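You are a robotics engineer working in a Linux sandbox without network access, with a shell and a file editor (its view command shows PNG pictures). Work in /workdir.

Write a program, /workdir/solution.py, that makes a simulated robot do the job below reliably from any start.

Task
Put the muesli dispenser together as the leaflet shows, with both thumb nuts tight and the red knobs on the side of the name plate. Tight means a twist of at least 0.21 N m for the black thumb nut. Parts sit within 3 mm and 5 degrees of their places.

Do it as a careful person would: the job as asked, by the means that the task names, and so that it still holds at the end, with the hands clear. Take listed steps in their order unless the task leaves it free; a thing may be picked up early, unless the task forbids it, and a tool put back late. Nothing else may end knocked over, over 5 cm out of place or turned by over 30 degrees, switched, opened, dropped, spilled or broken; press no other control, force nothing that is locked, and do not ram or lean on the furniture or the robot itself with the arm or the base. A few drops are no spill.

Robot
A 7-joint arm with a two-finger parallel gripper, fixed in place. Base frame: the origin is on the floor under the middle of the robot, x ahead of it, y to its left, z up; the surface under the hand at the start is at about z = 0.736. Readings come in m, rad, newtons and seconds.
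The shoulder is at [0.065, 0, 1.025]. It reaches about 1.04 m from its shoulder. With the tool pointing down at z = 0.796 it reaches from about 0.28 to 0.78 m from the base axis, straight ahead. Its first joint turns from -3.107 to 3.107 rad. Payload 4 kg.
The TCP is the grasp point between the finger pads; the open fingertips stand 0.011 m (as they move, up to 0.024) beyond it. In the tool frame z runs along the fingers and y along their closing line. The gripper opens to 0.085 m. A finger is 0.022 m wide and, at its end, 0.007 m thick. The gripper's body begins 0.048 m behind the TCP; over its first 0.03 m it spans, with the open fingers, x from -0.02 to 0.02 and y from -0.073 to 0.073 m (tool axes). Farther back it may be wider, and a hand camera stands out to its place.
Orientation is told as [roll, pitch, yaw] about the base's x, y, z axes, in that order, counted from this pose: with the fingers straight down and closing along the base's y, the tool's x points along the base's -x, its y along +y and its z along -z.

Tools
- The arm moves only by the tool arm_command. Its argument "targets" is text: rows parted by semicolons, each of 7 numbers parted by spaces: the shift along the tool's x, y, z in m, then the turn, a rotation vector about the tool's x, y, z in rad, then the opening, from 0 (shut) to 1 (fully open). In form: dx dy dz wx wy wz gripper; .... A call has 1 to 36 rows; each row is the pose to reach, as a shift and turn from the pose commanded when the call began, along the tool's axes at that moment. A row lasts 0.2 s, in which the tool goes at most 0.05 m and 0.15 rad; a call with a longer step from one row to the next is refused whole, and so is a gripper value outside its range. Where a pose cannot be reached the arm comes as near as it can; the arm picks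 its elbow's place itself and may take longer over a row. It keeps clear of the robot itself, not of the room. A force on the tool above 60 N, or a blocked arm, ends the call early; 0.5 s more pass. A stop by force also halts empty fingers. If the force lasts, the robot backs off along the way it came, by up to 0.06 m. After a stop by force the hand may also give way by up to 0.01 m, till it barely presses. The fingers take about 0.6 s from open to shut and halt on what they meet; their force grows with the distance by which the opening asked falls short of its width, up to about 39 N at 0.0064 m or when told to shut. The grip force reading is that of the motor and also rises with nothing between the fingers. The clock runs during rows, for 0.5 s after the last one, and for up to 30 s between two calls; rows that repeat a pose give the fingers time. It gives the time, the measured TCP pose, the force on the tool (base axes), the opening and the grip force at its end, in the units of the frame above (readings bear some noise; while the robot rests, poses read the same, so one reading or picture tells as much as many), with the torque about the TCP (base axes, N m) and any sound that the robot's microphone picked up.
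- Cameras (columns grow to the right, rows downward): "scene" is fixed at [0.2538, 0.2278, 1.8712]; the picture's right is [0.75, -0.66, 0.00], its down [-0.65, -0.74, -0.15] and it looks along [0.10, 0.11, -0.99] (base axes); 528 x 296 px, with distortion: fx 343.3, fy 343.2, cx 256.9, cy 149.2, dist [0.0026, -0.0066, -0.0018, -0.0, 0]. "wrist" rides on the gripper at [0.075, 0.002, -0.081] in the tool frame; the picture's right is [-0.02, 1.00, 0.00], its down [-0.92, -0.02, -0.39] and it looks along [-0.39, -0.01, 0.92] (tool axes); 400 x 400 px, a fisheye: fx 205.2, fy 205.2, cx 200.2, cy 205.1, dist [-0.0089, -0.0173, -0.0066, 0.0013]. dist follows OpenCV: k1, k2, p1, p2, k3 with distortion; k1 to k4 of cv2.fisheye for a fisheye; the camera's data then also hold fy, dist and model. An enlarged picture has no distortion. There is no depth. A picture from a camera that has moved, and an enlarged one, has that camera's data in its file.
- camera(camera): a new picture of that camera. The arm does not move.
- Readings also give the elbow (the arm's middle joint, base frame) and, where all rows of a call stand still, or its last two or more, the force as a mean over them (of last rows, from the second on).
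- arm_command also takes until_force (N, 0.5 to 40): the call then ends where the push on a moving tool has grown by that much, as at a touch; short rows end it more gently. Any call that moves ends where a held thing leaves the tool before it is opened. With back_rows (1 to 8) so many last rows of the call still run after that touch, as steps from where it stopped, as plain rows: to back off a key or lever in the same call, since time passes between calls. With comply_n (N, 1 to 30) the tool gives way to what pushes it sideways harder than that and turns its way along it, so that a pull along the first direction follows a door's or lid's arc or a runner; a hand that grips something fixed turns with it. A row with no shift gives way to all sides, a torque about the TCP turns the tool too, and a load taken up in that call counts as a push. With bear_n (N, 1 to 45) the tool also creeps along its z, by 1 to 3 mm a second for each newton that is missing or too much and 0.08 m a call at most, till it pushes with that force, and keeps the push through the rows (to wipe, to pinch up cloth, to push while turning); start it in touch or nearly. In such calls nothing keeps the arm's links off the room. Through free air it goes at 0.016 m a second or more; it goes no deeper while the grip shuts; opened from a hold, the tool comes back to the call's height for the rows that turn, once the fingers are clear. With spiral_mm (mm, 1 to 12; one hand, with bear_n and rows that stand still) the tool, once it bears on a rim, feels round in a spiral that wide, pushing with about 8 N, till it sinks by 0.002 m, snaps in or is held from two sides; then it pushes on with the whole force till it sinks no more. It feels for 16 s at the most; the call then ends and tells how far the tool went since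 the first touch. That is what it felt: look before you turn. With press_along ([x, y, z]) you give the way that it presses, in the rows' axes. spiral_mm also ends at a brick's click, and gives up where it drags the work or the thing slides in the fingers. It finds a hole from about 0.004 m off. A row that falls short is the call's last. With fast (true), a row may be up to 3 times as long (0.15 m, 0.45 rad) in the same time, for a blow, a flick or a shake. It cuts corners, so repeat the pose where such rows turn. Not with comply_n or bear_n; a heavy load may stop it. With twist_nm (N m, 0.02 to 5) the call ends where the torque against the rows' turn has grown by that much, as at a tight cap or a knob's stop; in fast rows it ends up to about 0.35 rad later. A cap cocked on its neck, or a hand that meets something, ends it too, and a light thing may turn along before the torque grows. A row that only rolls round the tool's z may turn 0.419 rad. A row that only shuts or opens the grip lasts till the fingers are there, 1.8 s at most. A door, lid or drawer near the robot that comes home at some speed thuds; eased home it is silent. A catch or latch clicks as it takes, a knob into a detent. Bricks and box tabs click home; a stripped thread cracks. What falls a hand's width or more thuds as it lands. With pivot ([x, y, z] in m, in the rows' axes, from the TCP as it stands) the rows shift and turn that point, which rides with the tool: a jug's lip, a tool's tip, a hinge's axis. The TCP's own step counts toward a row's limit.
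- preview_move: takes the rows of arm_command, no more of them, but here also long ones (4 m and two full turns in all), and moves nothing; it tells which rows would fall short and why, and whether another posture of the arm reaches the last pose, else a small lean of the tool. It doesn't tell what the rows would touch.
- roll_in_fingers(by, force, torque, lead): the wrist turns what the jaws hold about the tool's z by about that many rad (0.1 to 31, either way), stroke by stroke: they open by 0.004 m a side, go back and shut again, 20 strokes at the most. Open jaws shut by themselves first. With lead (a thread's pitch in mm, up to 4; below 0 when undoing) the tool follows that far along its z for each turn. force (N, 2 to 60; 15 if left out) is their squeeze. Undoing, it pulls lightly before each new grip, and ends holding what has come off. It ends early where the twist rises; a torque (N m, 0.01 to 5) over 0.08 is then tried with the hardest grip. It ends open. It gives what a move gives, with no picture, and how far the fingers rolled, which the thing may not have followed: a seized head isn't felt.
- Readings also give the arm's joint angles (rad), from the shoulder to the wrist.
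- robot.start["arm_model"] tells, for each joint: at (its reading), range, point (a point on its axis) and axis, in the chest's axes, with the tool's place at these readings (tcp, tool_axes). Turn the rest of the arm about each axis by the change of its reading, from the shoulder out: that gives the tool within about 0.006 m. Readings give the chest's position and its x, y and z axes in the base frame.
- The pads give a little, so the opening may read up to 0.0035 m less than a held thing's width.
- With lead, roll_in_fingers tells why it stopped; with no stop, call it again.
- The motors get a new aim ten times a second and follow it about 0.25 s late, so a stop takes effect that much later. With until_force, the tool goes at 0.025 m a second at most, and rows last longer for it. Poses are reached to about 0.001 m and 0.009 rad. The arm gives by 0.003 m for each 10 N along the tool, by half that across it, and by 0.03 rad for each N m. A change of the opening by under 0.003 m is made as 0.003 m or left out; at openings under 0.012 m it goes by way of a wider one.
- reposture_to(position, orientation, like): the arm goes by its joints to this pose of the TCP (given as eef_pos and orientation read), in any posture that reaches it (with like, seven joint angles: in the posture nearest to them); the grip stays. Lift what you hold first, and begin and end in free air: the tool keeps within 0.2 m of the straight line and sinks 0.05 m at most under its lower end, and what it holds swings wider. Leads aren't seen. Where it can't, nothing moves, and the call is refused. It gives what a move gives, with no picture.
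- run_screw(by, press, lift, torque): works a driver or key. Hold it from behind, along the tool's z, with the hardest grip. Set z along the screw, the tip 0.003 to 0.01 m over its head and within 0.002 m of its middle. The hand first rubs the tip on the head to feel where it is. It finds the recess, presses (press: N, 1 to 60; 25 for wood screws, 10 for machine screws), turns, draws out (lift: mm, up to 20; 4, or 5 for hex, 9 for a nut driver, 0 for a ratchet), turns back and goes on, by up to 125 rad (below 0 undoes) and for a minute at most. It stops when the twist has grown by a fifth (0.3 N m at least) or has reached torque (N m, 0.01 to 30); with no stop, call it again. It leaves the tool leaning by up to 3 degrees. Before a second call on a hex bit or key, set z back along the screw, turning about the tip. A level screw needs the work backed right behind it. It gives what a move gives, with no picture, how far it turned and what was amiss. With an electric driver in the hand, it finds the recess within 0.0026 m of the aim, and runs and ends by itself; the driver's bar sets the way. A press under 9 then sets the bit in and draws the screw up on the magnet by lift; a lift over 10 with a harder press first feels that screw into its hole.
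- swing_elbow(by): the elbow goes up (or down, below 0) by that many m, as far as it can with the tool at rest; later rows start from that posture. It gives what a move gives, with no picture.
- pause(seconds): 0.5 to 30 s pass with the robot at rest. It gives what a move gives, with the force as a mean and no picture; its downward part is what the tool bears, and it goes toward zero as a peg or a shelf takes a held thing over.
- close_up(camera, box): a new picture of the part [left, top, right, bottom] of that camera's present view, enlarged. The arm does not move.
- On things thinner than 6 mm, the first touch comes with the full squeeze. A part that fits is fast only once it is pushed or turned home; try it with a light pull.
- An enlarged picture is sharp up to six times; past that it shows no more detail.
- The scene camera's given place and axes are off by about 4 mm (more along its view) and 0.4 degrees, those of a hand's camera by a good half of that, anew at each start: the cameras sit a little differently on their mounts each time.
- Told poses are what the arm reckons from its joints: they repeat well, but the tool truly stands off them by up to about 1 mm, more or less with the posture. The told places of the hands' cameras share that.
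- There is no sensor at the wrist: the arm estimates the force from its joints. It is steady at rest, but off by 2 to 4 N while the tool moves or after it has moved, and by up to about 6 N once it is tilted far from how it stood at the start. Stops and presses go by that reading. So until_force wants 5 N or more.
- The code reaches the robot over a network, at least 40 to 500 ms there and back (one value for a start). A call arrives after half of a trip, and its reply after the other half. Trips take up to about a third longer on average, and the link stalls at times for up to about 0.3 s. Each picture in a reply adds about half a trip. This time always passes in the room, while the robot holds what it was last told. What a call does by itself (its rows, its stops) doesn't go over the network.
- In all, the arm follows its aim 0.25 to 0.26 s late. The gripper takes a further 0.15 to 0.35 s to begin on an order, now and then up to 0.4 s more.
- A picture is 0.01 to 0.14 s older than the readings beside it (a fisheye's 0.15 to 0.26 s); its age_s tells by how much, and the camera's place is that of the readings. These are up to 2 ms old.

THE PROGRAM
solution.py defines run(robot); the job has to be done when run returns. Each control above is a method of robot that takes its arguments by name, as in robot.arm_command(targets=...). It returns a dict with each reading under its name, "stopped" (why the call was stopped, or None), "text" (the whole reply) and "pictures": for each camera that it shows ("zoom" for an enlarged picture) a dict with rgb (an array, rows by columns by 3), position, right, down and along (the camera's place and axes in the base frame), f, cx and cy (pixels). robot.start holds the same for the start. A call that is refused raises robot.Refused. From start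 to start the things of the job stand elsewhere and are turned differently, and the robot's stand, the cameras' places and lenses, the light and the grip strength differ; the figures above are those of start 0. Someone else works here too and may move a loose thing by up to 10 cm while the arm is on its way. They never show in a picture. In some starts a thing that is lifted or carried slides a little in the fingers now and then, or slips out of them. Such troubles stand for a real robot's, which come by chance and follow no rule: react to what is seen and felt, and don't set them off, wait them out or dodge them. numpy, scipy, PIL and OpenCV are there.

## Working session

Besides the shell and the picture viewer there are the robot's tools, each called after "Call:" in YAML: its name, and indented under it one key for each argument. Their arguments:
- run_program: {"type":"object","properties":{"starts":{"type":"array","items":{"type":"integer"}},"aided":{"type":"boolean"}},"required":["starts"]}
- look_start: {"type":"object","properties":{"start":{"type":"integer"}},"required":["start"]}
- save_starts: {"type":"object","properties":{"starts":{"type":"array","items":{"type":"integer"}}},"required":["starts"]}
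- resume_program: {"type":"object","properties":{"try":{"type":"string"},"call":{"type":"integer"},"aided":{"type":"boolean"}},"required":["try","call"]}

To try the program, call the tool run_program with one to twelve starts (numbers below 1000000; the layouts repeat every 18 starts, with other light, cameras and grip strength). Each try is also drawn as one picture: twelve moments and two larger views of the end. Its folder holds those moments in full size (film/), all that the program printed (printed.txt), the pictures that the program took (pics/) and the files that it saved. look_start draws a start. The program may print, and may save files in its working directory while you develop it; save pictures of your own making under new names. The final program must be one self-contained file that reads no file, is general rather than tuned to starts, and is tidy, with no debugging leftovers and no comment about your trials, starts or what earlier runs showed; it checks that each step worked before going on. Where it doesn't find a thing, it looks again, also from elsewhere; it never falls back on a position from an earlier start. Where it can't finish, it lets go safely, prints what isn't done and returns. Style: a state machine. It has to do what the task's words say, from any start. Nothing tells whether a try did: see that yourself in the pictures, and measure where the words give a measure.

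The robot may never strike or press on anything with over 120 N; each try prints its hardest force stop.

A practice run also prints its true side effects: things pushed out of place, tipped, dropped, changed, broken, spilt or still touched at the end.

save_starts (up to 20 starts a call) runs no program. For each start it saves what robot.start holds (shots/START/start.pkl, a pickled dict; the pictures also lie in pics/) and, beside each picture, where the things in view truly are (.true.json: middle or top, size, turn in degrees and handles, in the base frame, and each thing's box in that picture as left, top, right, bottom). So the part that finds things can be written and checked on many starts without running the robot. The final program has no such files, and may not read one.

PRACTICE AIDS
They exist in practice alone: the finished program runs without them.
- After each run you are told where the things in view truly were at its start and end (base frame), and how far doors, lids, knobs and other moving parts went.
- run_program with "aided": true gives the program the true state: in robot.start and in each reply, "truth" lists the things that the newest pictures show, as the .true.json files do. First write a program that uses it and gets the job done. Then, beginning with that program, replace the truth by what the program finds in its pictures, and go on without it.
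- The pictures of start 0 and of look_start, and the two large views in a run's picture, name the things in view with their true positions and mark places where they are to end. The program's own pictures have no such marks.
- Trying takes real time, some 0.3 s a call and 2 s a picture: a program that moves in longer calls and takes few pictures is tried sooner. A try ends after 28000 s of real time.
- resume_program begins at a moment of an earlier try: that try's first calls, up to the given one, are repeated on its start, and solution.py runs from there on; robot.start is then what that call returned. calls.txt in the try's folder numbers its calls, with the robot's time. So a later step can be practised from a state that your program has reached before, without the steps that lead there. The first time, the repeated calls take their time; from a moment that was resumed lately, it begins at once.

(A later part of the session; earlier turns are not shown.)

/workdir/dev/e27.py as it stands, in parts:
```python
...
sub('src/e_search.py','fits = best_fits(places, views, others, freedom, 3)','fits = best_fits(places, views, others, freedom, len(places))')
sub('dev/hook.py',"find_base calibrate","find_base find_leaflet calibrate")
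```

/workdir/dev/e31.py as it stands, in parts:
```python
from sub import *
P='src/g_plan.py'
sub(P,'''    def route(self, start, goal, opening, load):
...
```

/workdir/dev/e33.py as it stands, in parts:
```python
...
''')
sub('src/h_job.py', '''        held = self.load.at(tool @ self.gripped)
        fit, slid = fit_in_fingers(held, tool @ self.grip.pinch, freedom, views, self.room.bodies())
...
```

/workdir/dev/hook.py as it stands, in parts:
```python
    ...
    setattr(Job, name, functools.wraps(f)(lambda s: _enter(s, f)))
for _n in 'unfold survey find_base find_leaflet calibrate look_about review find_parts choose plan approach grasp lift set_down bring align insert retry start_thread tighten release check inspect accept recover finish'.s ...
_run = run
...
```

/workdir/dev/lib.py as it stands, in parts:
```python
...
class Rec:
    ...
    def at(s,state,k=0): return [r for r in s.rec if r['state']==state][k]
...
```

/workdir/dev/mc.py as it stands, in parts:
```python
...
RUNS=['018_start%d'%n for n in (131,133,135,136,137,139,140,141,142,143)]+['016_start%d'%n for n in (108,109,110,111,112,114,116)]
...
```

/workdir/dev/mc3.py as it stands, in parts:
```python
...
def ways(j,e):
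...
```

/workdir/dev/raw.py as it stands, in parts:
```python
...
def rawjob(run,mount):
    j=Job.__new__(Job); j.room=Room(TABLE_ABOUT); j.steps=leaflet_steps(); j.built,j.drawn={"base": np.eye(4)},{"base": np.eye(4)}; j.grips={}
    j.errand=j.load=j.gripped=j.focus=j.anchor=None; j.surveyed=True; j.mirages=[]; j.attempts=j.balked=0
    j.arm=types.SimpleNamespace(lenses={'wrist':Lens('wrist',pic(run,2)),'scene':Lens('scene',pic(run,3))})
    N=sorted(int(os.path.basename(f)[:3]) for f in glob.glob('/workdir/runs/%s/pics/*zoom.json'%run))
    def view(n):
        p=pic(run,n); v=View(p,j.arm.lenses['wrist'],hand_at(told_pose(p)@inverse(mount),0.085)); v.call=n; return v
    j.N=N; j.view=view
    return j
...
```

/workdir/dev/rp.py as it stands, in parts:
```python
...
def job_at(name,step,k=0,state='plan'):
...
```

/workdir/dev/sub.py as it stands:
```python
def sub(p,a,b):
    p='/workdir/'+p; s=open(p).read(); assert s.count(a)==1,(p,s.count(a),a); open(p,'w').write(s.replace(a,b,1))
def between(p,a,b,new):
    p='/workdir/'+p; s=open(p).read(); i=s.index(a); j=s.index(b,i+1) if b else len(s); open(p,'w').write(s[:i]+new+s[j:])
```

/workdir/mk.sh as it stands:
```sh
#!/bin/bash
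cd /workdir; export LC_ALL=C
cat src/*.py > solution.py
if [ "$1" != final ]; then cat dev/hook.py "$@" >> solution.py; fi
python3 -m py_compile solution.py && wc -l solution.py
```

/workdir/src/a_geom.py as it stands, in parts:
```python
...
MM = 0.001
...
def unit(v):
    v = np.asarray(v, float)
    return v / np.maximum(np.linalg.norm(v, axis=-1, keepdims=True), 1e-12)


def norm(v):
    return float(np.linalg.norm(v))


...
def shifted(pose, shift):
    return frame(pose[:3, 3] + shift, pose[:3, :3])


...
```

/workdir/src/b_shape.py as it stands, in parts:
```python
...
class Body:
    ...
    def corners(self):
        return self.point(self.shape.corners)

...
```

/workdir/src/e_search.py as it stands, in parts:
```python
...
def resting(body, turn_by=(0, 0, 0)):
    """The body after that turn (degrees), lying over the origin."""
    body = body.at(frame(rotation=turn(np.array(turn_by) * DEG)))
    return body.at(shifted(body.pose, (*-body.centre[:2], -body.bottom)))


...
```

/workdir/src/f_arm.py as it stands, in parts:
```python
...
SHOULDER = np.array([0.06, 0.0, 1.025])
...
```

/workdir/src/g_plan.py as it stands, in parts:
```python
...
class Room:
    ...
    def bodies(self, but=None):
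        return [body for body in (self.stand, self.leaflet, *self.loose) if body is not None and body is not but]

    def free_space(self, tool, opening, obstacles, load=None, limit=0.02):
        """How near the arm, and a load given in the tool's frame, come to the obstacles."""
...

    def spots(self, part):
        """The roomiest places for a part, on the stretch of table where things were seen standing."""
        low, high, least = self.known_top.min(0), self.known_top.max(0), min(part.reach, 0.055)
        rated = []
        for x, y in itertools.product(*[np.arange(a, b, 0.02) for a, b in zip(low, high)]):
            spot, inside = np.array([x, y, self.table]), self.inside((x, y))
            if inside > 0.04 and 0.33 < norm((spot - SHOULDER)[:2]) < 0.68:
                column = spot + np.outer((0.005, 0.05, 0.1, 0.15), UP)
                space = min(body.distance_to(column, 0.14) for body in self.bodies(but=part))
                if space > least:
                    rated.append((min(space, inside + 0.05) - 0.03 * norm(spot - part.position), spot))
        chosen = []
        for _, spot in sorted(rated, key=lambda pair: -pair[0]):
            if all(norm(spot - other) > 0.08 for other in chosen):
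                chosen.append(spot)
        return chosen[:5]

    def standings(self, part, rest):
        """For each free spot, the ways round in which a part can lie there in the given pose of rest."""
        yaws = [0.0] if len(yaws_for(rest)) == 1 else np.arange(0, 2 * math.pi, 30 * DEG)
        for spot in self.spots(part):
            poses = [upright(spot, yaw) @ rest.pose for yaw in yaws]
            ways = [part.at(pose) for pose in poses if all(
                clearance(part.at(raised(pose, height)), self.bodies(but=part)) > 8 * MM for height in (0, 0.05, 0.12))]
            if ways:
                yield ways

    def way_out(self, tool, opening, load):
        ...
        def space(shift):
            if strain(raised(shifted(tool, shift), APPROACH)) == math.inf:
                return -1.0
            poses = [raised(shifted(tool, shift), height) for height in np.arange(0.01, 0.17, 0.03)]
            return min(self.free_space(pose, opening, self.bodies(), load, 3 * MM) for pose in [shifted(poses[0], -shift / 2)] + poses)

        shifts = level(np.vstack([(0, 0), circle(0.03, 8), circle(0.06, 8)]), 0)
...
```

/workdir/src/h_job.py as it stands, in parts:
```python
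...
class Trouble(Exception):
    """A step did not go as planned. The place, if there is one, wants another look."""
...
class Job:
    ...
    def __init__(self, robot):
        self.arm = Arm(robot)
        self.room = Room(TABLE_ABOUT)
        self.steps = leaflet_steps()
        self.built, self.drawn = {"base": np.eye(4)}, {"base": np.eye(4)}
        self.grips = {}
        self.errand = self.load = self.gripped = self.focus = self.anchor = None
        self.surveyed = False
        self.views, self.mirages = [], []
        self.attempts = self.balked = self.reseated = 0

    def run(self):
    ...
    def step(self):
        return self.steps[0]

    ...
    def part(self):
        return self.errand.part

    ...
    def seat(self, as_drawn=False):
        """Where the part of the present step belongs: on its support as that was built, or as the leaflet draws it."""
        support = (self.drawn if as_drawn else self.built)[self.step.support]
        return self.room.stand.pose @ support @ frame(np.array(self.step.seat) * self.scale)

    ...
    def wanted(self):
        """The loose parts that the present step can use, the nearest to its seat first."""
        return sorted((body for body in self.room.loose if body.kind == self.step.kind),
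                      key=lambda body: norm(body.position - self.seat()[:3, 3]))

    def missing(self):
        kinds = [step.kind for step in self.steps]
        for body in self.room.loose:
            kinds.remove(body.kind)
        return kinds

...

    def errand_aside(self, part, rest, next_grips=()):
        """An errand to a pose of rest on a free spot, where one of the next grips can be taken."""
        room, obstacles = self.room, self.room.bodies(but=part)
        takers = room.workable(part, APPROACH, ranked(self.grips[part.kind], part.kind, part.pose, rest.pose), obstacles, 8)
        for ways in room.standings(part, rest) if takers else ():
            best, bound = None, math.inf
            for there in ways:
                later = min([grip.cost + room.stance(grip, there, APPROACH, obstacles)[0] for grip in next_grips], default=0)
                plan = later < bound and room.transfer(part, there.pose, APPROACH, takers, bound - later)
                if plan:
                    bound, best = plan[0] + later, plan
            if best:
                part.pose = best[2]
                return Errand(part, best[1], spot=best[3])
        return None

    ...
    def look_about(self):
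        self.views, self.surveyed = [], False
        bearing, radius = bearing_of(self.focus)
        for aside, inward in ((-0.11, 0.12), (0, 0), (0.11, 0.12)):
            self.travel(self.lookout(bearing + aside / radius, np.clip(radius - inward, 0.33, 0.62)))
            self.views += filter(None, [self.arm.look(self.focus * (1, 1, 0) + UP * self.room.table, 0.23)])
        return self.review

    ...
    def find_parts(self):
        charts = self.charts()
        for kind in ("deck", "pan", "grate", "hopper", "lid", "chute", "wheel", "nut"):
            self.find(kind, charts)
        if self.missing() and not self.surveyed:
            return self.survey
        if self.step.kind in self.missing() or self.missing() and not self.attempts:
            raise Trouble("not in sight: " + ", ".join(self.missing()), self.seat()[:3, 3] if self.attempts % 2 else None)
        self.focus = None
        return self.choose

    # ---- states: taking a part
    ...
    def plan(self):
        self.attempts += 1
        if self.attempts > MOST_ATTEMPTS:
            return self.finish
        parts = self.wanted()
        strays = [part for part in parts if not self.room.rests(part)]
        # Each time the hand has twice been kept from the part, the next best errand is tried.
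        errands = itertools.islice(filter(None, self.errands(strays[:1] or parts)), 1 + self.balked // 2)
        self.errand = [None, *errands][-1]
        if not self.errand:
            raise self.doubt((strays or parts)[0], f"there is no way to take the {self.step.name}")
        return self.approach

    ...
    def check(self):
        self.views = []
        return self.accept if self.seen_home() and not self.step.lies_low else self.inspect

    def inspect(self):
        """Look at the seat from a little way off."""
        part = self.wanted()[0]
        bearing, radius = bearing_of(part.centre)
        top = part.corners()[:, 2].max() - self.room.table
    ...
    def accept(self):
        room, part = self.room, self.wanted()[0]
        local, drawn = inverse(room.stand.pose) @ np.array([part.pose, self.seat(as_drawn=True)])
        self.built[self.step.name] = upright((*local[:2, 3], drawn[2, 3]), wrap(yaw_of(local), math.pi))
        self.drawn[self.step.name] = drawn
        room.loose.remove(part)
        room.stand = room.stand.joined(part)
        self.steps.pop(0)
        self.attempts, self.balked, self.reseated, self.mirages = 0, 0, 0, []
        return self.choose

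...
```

View /workdir/tmp/m.png

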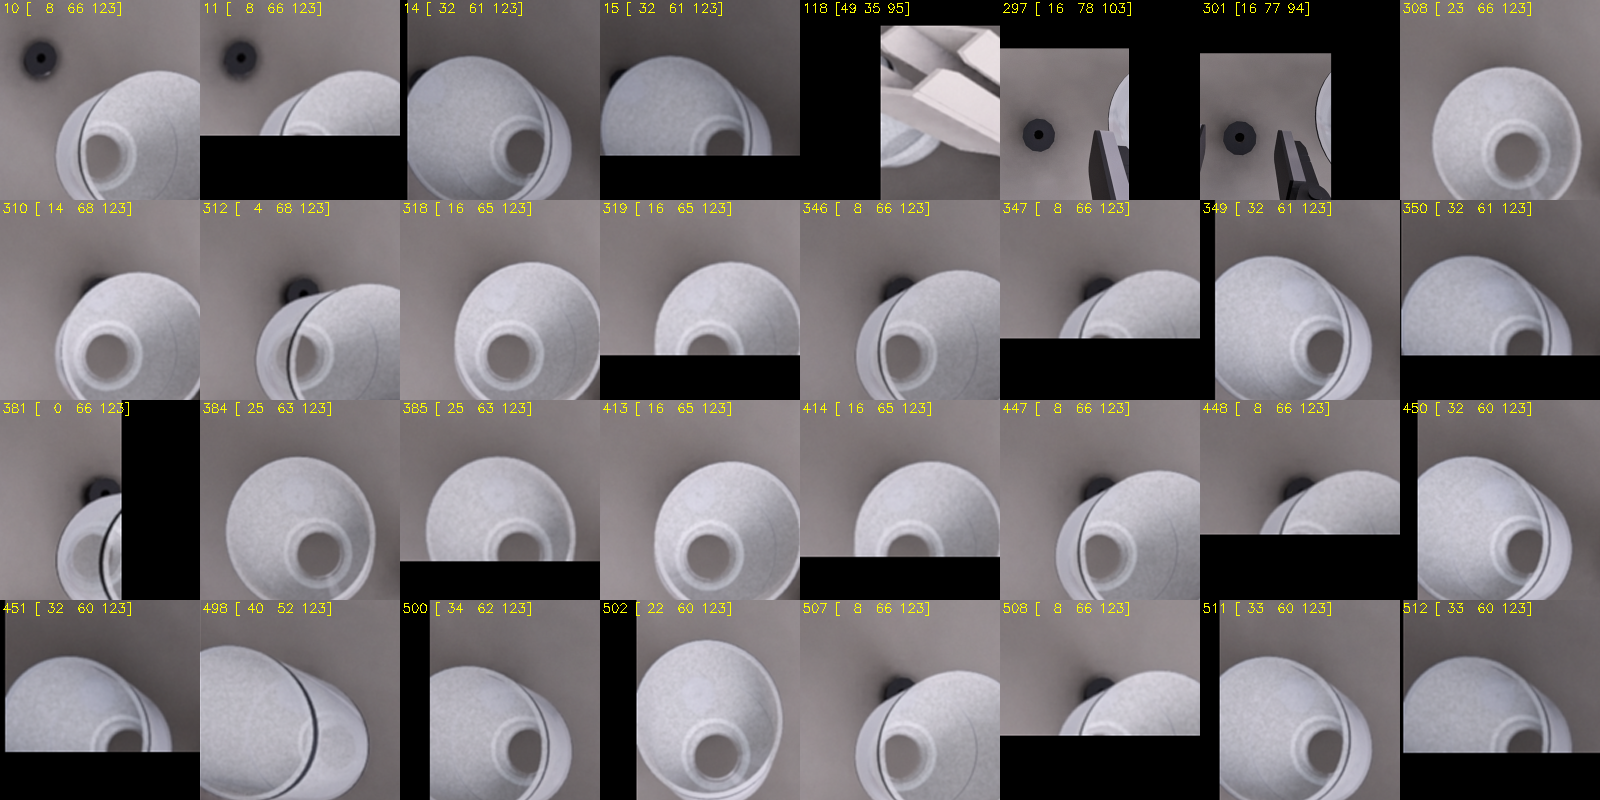

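```bash
cd /workdir && cat > dev/e34.py <<'EOF'
from sub import sub
J,G='src/h_job.py','src/g_plan.py'
sub(G,'''    def spots(self, part):
        """The roomiest places for a part, on the stretch of table where things were seen standing."""
''','''    def spots(self, part, away):
        """The roomiest places for a part, at least that far away, on the stretch of table where things were seen standing."""
''')
sub(G,'''            if inside > 0.04 and 0.33 < norm((spot - SHOULDER)[:2]) < 0.68:
''','''            if inside > 0.04 and 0.33 < norm((spot - SHOULDER)[:2]) < 0.68 and norm(spot - part.position) >= away:
''')
sub(G,'def standings(self, part, rest):','def standings(self, part, rest, away=0.0):')
sub(G,'for spot in self.spots(part):','for spot in self.spots(part, away):')
sub(J,'def errand_aside(self, part, rest, next_grips=()):','def errand_aside(self, part, rest, next_grips=(), away=0.0):')
sub(J,'for ways in room.standings(part, rest) if takers else ():','for ways in room.standings(part, rest, away) if takers else ():')
sub(J,'''        self.views, self.mirages = [], []
        self.attempts = self.balked = self.reseated = 0
''','''        self.views = []
        self.begin_step()

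    def begin_step(self):
        self.attempts = self.balked = self.reseated = 0
        self.mirages, self.searched, self.put_aside = [], [], []
''')
sub(J,'''        self.attempts, self.balked, self.reseated, self.mirages = 0, 0, 0, []
''','''        self.begin_step()
''')
sub(J,'''        self.views, self.surveyed = [], False
''','''        self.views, self.surveyed = [], False
        self.searched.append(self.focus)
''')
sub(J,'''        if self.step.kind in self.missing() or self.missing() and not self.attempts:
            raise Trouble("not in sight: " + ", ".join(self.missing()), self.seat()[:3, 3] if self.attempts % 2 else None)
        self.focus = None
        return self.choose
''','''        if self.missing() and not self.attempts:
            raise Trouble("not in sight: " + ", ".join(self.missing()))
        if self.step.kind in self.missing():
            return self.uncover
        self.focus = None
        return self.choose

    def uncover(self):
        """Take aside a tall part that may hide the missing one: at first only near to where that was lost."""
        def remoteness(body):
            return min((norm((body.centre - place)[:2]) for place in self.searched), default=0) - body.reach

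        for body in sorted(self.room.loose, key=remoteness):
            tall = body.corners()[:, 2].max() > self.room.table + 0.05
            if tall and remoteness(body) < 0.04 * self.attempts and not any(map(body.is_like, self.put_aside)):
                self.errand = self.errand_aside(body, resting(body), away=0.16)
                if self.errand:
                    self.put_aside.append(body.at(self.errand.spot))
                    self.focus = body.centre
                    return self.approach
        self.errand = None
        raise Trouble("not in sight: " + self.step.kind, self.seat()[:3, 3] if self.attempts % 2 else None)
''')
sub(J,'''        parts = self.wanted()
        strays =''','''        parts = self.wanted()
        if not parts:
            return self.uncover
        strays =''')
sub('dev/hook.py','find_parts choose plan','find_parts uncover choose plan')
sub('dev/raw.py','j.mirages=[]; j.attempts=j.balked=0','j.begin_step()')
EOF
(cd dev && python3 e34.py) && awk 'length>130{print FILENAME": "FNR": "length}' src/*.py; cat dev/mc3.py; ls -d runs/0{28,29,31}_start* | tr '\n' ' '
```

```text
src/g_plan.py: 192: 135
from mc import *
def ways(j,e):
    room,g,part=j.room,e.grip,e.part; tool=part.pose@g.pose
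    a,b=[within_reach(g.drawn_off(tool,h)) for h in (OVERVIEW,APPROACH)]
    br,r=bearing_of(part.centre); s=within_reach(pose_of([br,0.45,room.table+0.45,0,-0.26,0]))
    if room.route(s,a,0.085,None) is None: return '1'
    if room.route(a,b,g.gape,None) is None: return '2'
    if gap_between(b,g.drawn_off(tool,APPROACH))[0]>0.004: return 'd'
    room.loose.remove(part); load=part.at(inverse(g.shut.pose))
    goal=raised(e.spot,0.03) if e.spot is not None else raised(j.seat()@e.turned,j.entry+HOVER)
    out=room.way_out(tool,g.width,load)[-1]; ok=room.route(out,within_reach(goal@g.shut.pose),g.width,load); room.loose.append(part)
    if ok is None: return '3'
    if e.spot is not None:
        old=part.pose; part.pose=e.spot; t=g.drawn_off(e.spot@g.shut.pose,0.05); ok=room.route(within_reach(t),s,g.gape,None); part.pose=old
        if ok is None: return '4'
    return 's' if norm((out-tool)[:2,3])>0.01 else ''
if __name__=='__main__':
  for kind in sys.argv[2:]:
    c=Counter(); t0=time.time()
    for name,step,tb,j,part in cases(kind,KINDS[kind].rests[:2 if kind=="lid" else 3] or [(0,0,0)],int(sys.argv[1])):
        seq=''; keep=[(b,b.pose) for b in j.room.loose]
        for _ in range(5):
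            e=next(filter(None,j.errands([part])),None)
            seq+='X' if not e else ways(j,e)+('D' if e.spot is None else 'r' if e.part is not part else 'u' if min(map(lean_of,e.spot@KINDS[kind].likenesses()))<0.1 else 'o')
            if seq[-1] in 'XD': break
            e.part.pose=e.spot
        for b,p in keep: b.pose=p
        c[tb,seq+('' if seq[-1]=='D' else name[-3:])]+=1
    print(kind,' '.join('%s:%s=%d'%(''.join(str(k[0]).split()),k[1],v) for k,v in sorted(c.items())),'t%.0f'%(time.time()-t0),flush=True)
runs/028_start235 runs/028_start241 runs/028_start243 runs/028_start245 runs/028_start246 runs/028_start247 runs/028_start248 runs/028_start249 runs/028_start250 runs/028_start251 runs/028_start252 runs/028_start254 runs/029_start162 runs/029_start173 runs/029_start241 runs/029_start255 runs/029_start256 runs/029_start257 runs/029_start258 runs/029_start259 runs/029_start260 runs/029_start262 runs/031_start270 runs/031_start275 runs/031_start276 runs/031_start277 runs/031_start278 runs/031_start279 runs/031_start280 runs/031_start281 runs/031_start282 runs/031_start283 runs/031_start284 runs/031_start285 
```

```bash
cd /workdir && cat > dev/e35.py <<'EOF'
from sub import sub
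sub('src/g_plan.py','''            return min(self.free_space(pose, opening, self.bodies(), load, 3 * MM) for pose in [shifted(poses[0], -shift / 2)] + poses)
''','''            poses.append(shifted(poses[0], -shift / 2))
            return min(self.free_space(pose, opening, self.bodies(), load, 3 * MM) for pose in poses)
''')
EOF
(cd dev && python3 e35.py); cat dev/mc.py; cat dev/jump.py | head -30; grep -h "NEWPLACE" runs/031_start276/log.txt | head
```

```text
from rp import *
from collections import Counter
RUNS=['018_start%d'%n for n in (131,133,135,136,137,139,140,141,142,143)]+['016_start%d'%n for n in (108,109,110,111,112,114,116)]
def cases(kind,turns,per):
    rng=np.random.default_rng(1)
    for name in RUNS:
        step=kind if kind in('pan','grate','deck') else rng.choice(['left ','right '])+kind
        f='/workdir/tmp/job_%s_%s.pkl'%(name,step.replace(' ','_')); j=job_at(name,step); j.R=None
        part=j.wanted()[0]; a,b=part.position.copy(),j.seat()[:3,3]; ob=j.room.bodies(but=part)
        for _ in range(per):
            tb=turns[rng.integers(len(turns))]
            while True:
                p=a+(b-a)*max(rng.uniform(-0.4,1),0)+rng.normal(0,0.06,3); p[2]=j.room.table
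                part.pose=upright(p,rng.uniform(0,6.3))@resting(part,tb).pose
                if clearance(part,ob)>0.5*MM and min(clearance(o,[part]) for o in ob)>0.5*MM: break
            yield name,step,tb,j,part
if __name__=='__main__':
  for kind in sys.argv[2:]:
    c=Counter(); t0=time.time(); bad=[]
    for name,step,tb,j,part in cases(kind,[(0,0,0),*KINDS[kind].rests[:3 if kind=='wheel' else 1 if kind=='lid' else 2]],int(sys.argv[1])):
        e=next(filter(None,j.errands([part])),None)
        r='none' if not e else 'direct' if e.spot is None else 'room' if e.part is not part else 'up' if min(map(lean_of,e.spot@KINDS[kind].likenesses()))<0.1 else 'other'
        c[tb,r]+=1
        if not e: bad.append('   %s %s r %.2f %s'%(name[-3:],tb,bearing_of(part.centre)[1],why(j,part,APPROACH,j.grips[kind],j.room.bodies(but=part))))
    print(kind,' '.join('%s:%s=%d'%(''.join(str(k[0]).split()),k[1],v) for k,v in sorted(c.items())),'t%.0f'%(time.time()-t0)); print('\n'.join(b[:150].replace("'","") for b in bad[:7]),flush=True)
from lib import *
np.set_printoptions(precision=1)
for d in sorted(sum([glob.glob('/workdir/runs/%s_*/rec.pkl'%a) for a in sys.argv[1:]],[])):
    D=pickle.load(open(d,'rb')); T=D['truth'].get('grate',[]); name=d.split('/')[-2]; R=D['rec']
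    for i,r in enumerate(R[:-1]):
        if r['state']=='release' and r['load'][0]=='grate':
            c=r['call']; a=[t for n,t in T if n<=c][-1]; b=[t for n,t in T if c+2<=n<=c+8]
            b1=[t for n,t in T if n==c+1]
            if not b: continue
            P=R[i+1]['loose'][-1][1]; tool=inverse(r['load'][1]); size=r['load'][2]
            j=(np.array(b[-1]['centre'])-a['centre'])@P[:3,:3]*1e3
            j1=(np.array(b1[-1]['centre'])-a['centre'])@P[:3,:3]*1e3 if b1 else np.zeros(3)*np.nan
            low=[hand_at(tool,w).bottom/size/MM for w in (0.003,0.0148)]
            print(name,j1,j,'lean %.0f'%(math.asin(tool[1,2])/DEG),'low',np.array(low),'size %.2f'%size)
## NEWPLACE pan [487. 250. 813.] yaw -61.0 tilt 1 call 60
## NEWPLACE grate [486. 251. 824.] yaw -62.0 tilt 1 call 100
## NEWPLACE nut [425. 362. 923.] yaw -138.0 tilt 1 call 173
## NEWPLACE nut [427. 363. 896.] yaw 115.0 tilt 0 call 184
## NEWPLACE nut [427. 363. 889.] yaw -79.0 tilt 0 call 262
## NEWPLACE nut [547. 139. 924.] yaw 102.0 tilt 1 call 278
## NEWPLACE nut [547. 137. 896.] yaw -6.0 tilt 0 call 292
## NEWPLACE nut [546. 136. 889.] yaw 160.0 tilt 0 call 369
## NEWPLACE chute [512. 203. 952.] yaw -63.0 tilt 1 call 411
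## NEWPLACE wheel [450. 293. 986.] yaw -62.0 tilt 1 call 437
```

```bash
cd /workdir/dev && cat rp.py | head -30 && cat > mc4.py <<'EOF'
from mc3 import *
c=Counter(); t0=time.time()
for name in RUNS[int(sys.argv[1])::2]:
    j=job_at(name,'right nut'); j.begin_step(); nut=j.wanted()[0]; j.room.loose.remove(nut); out=[]
    for b in [b for b in j.room.loose if b.kind in('hopper','chute')]:
        j.begin_step(); j.attempts=2; j.searched=[b.position+unit((b.position-SHOULDER)*(1,1,0))*0.06]
        try: j.uncover(); e=j.errand; out.append('%s%s %s %.2f'%(b.kind[0],'=' if e.part is b else '!',ways(j,e),norm(e.spot[:3,3]-e.part.position)))
        except Trouble as t: out.append(b.kind[0]+' none')
    print(name[-3:],out,'t%.0f'%(time.time()-t0),flush=True)
EOF
(timeout 500 python3 mc4.py 0 & timeout 500 python3 mc4.py 1; wait) 2>&1 | tail -22
```

```text
from lib import *
def job_at(name,step,k=0,state='plan'):
    R=Rec(name); steps=leaflet_steps(); left=len(steps)-[s.name for s in steps].index(step)
    r=[x for x in R.rec if x['state']==state and x['left']==left][k]
    j=Job.__new__(Job); j.room=room=Room(r['table']); room.stand=B(r['stand']); room.leaflet=B(r['leaflet']); room.loose=[B(b) for b in r['loose']]; room.known_top=r['top']
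    j.built=r['built']; j.drawn=r.get('drawn',r['built']); j.steps=steps[-left:]; j.mirages=[]; j.focus=r['focus']; j.attempts=j.balked=0; j.anchor=room.stand.pose
    for s in steps:
        if s.name in j.built: room.stand=room.stand.joined(Body(s.kind,SHAPES[s.kind],room.stand.pose@j.built[s.name],room.stand.size))
    j.grips={k:grips_for(k,room.stand.size) for k in KINDS}; j.R=R; j.r=r
    return j
def pol(p): return (polar_of(p)/(DEG,MM,MM,DEG,DEG,DEG)).round()
def why(j,part,rise,grips,ob):
    from collections import Counter
    c=Counter()
    for g in grips:
        for pose in part.pose@KINDS[part.kind].likenesses():
            t=pose@g.pose
            if awkwardness(t)==math.inf: continue
            if joints_for(t) is None or joints_for(raised(t,rise)) is None: c['reach']+=1
            elif max(strain(t),strain(raised(t,rise)))==math.inf: c['strain']+=1
            elif j.room.free_space(t,g.gape,[],limit=0.01)<MM: c['table']+=1
            else: c[','.join(sorted({b.kind for b in ob for h in (0,0.03,0.06,0.085) if j.room.free_space(raised(t,h),g.gape,[b],limit=0.01)<MM})) or 'ok']+=1
    return dict(c)
if __name__=='__main__':
    j=job_at(sys.argv[1],sys.argv[2],int(sys.argv[3]) if len(sys.argv)>3 else 0)
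    print('seat',bearing_of(j.seat()[:3,3]))
    for p in j.wanted():
        ob=j.room.bodies(but=p); G=j.grips[p.kind]
        print(p.kind,p.centre,'r %.3f lean %.0f'%(bearing_of(p.centre)[1],lean_of(p.pose)/DEG),'rests',j.room.rests(p),why(j,p,APPROACH,G,ob))
    print('goal',why(j,p.at(j.seat()),j.entry,G,ob),[(round(g.cost,1),pol(j.room.stance(g,p.at(j.seat()),j.entry,ob)[1]@g.pose)[3:]) for g in j.room.workable(p.at(j.seat()),j.entry,ranked(G,p.kind,j.seat()),ob,30)])
131 ['h=  0.72', 'h=  0.28', 'c=  0.32', 'c=  0.62'] t5
133 ['h=  0.36', 'h=  0.70', 'c=  0.55', 'c=  0.31'] t7
135 ['h=  0.30', 'h=  0.26', 'c=  0.23', 'c=  0.45'] t10
136 ['h=  0.24', 'h=  0.73', 'c=  0.37', 'c=  0.57'] t13
137 ['h=  0.69', 'h=  0.39', 'c=  0.75', 'c=  0.44'] t15
140 ['h=  0.74', 'h=  0.36', 'c=  0.31', 'c=  0.36'] t19
139 ['h=  0.28', 'h=  0.31', 'c=  0.40', 'c=  0.47'] t20
142 ['h=  0.30', 'h=  0.75', 'c=  0.43', 'c=  0.17'] t25
141 ['h=  0.27', 'h=  0.34', 'c=  0.49', 'c=  0.36'] t26
108 ['h=  0.53', 'h=  0.43', 'c=  0.30', 'c=  0.44'] t33
143 ['h=  0.81', 'h=  0.29', 'c=  0.33', 'c=  0.58'] t33
109 ['h=  0.26', 'h=  0.27', 'c=  0.36', 'c!  0.26'] t38
110 ['h=  0.30', 'h=  0.22', 'c=  0.32', 'c=  0.35'] t39
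111 ['h=  0.46', 'h=  0.29', 'c=  0.41', 'c=  0.21'] t43
112 ['h=  0.29', 'h=  0.26', 'c=  0.55', 'c=  0.42'] t46
114 ['h=  0.27', 'h=  0.24', 'c=  0.52', 'c=  0.16'] t49
116 ['h=  0.30', 'h=  0.28', 'c=  0.29', 'c=  0.41'] t52
```

```bash
cd /workdir && ./mk.sh && python3 -c "import ast;ast.parse(open('solution.py').read())"
```

```text
2508 solution.py
```

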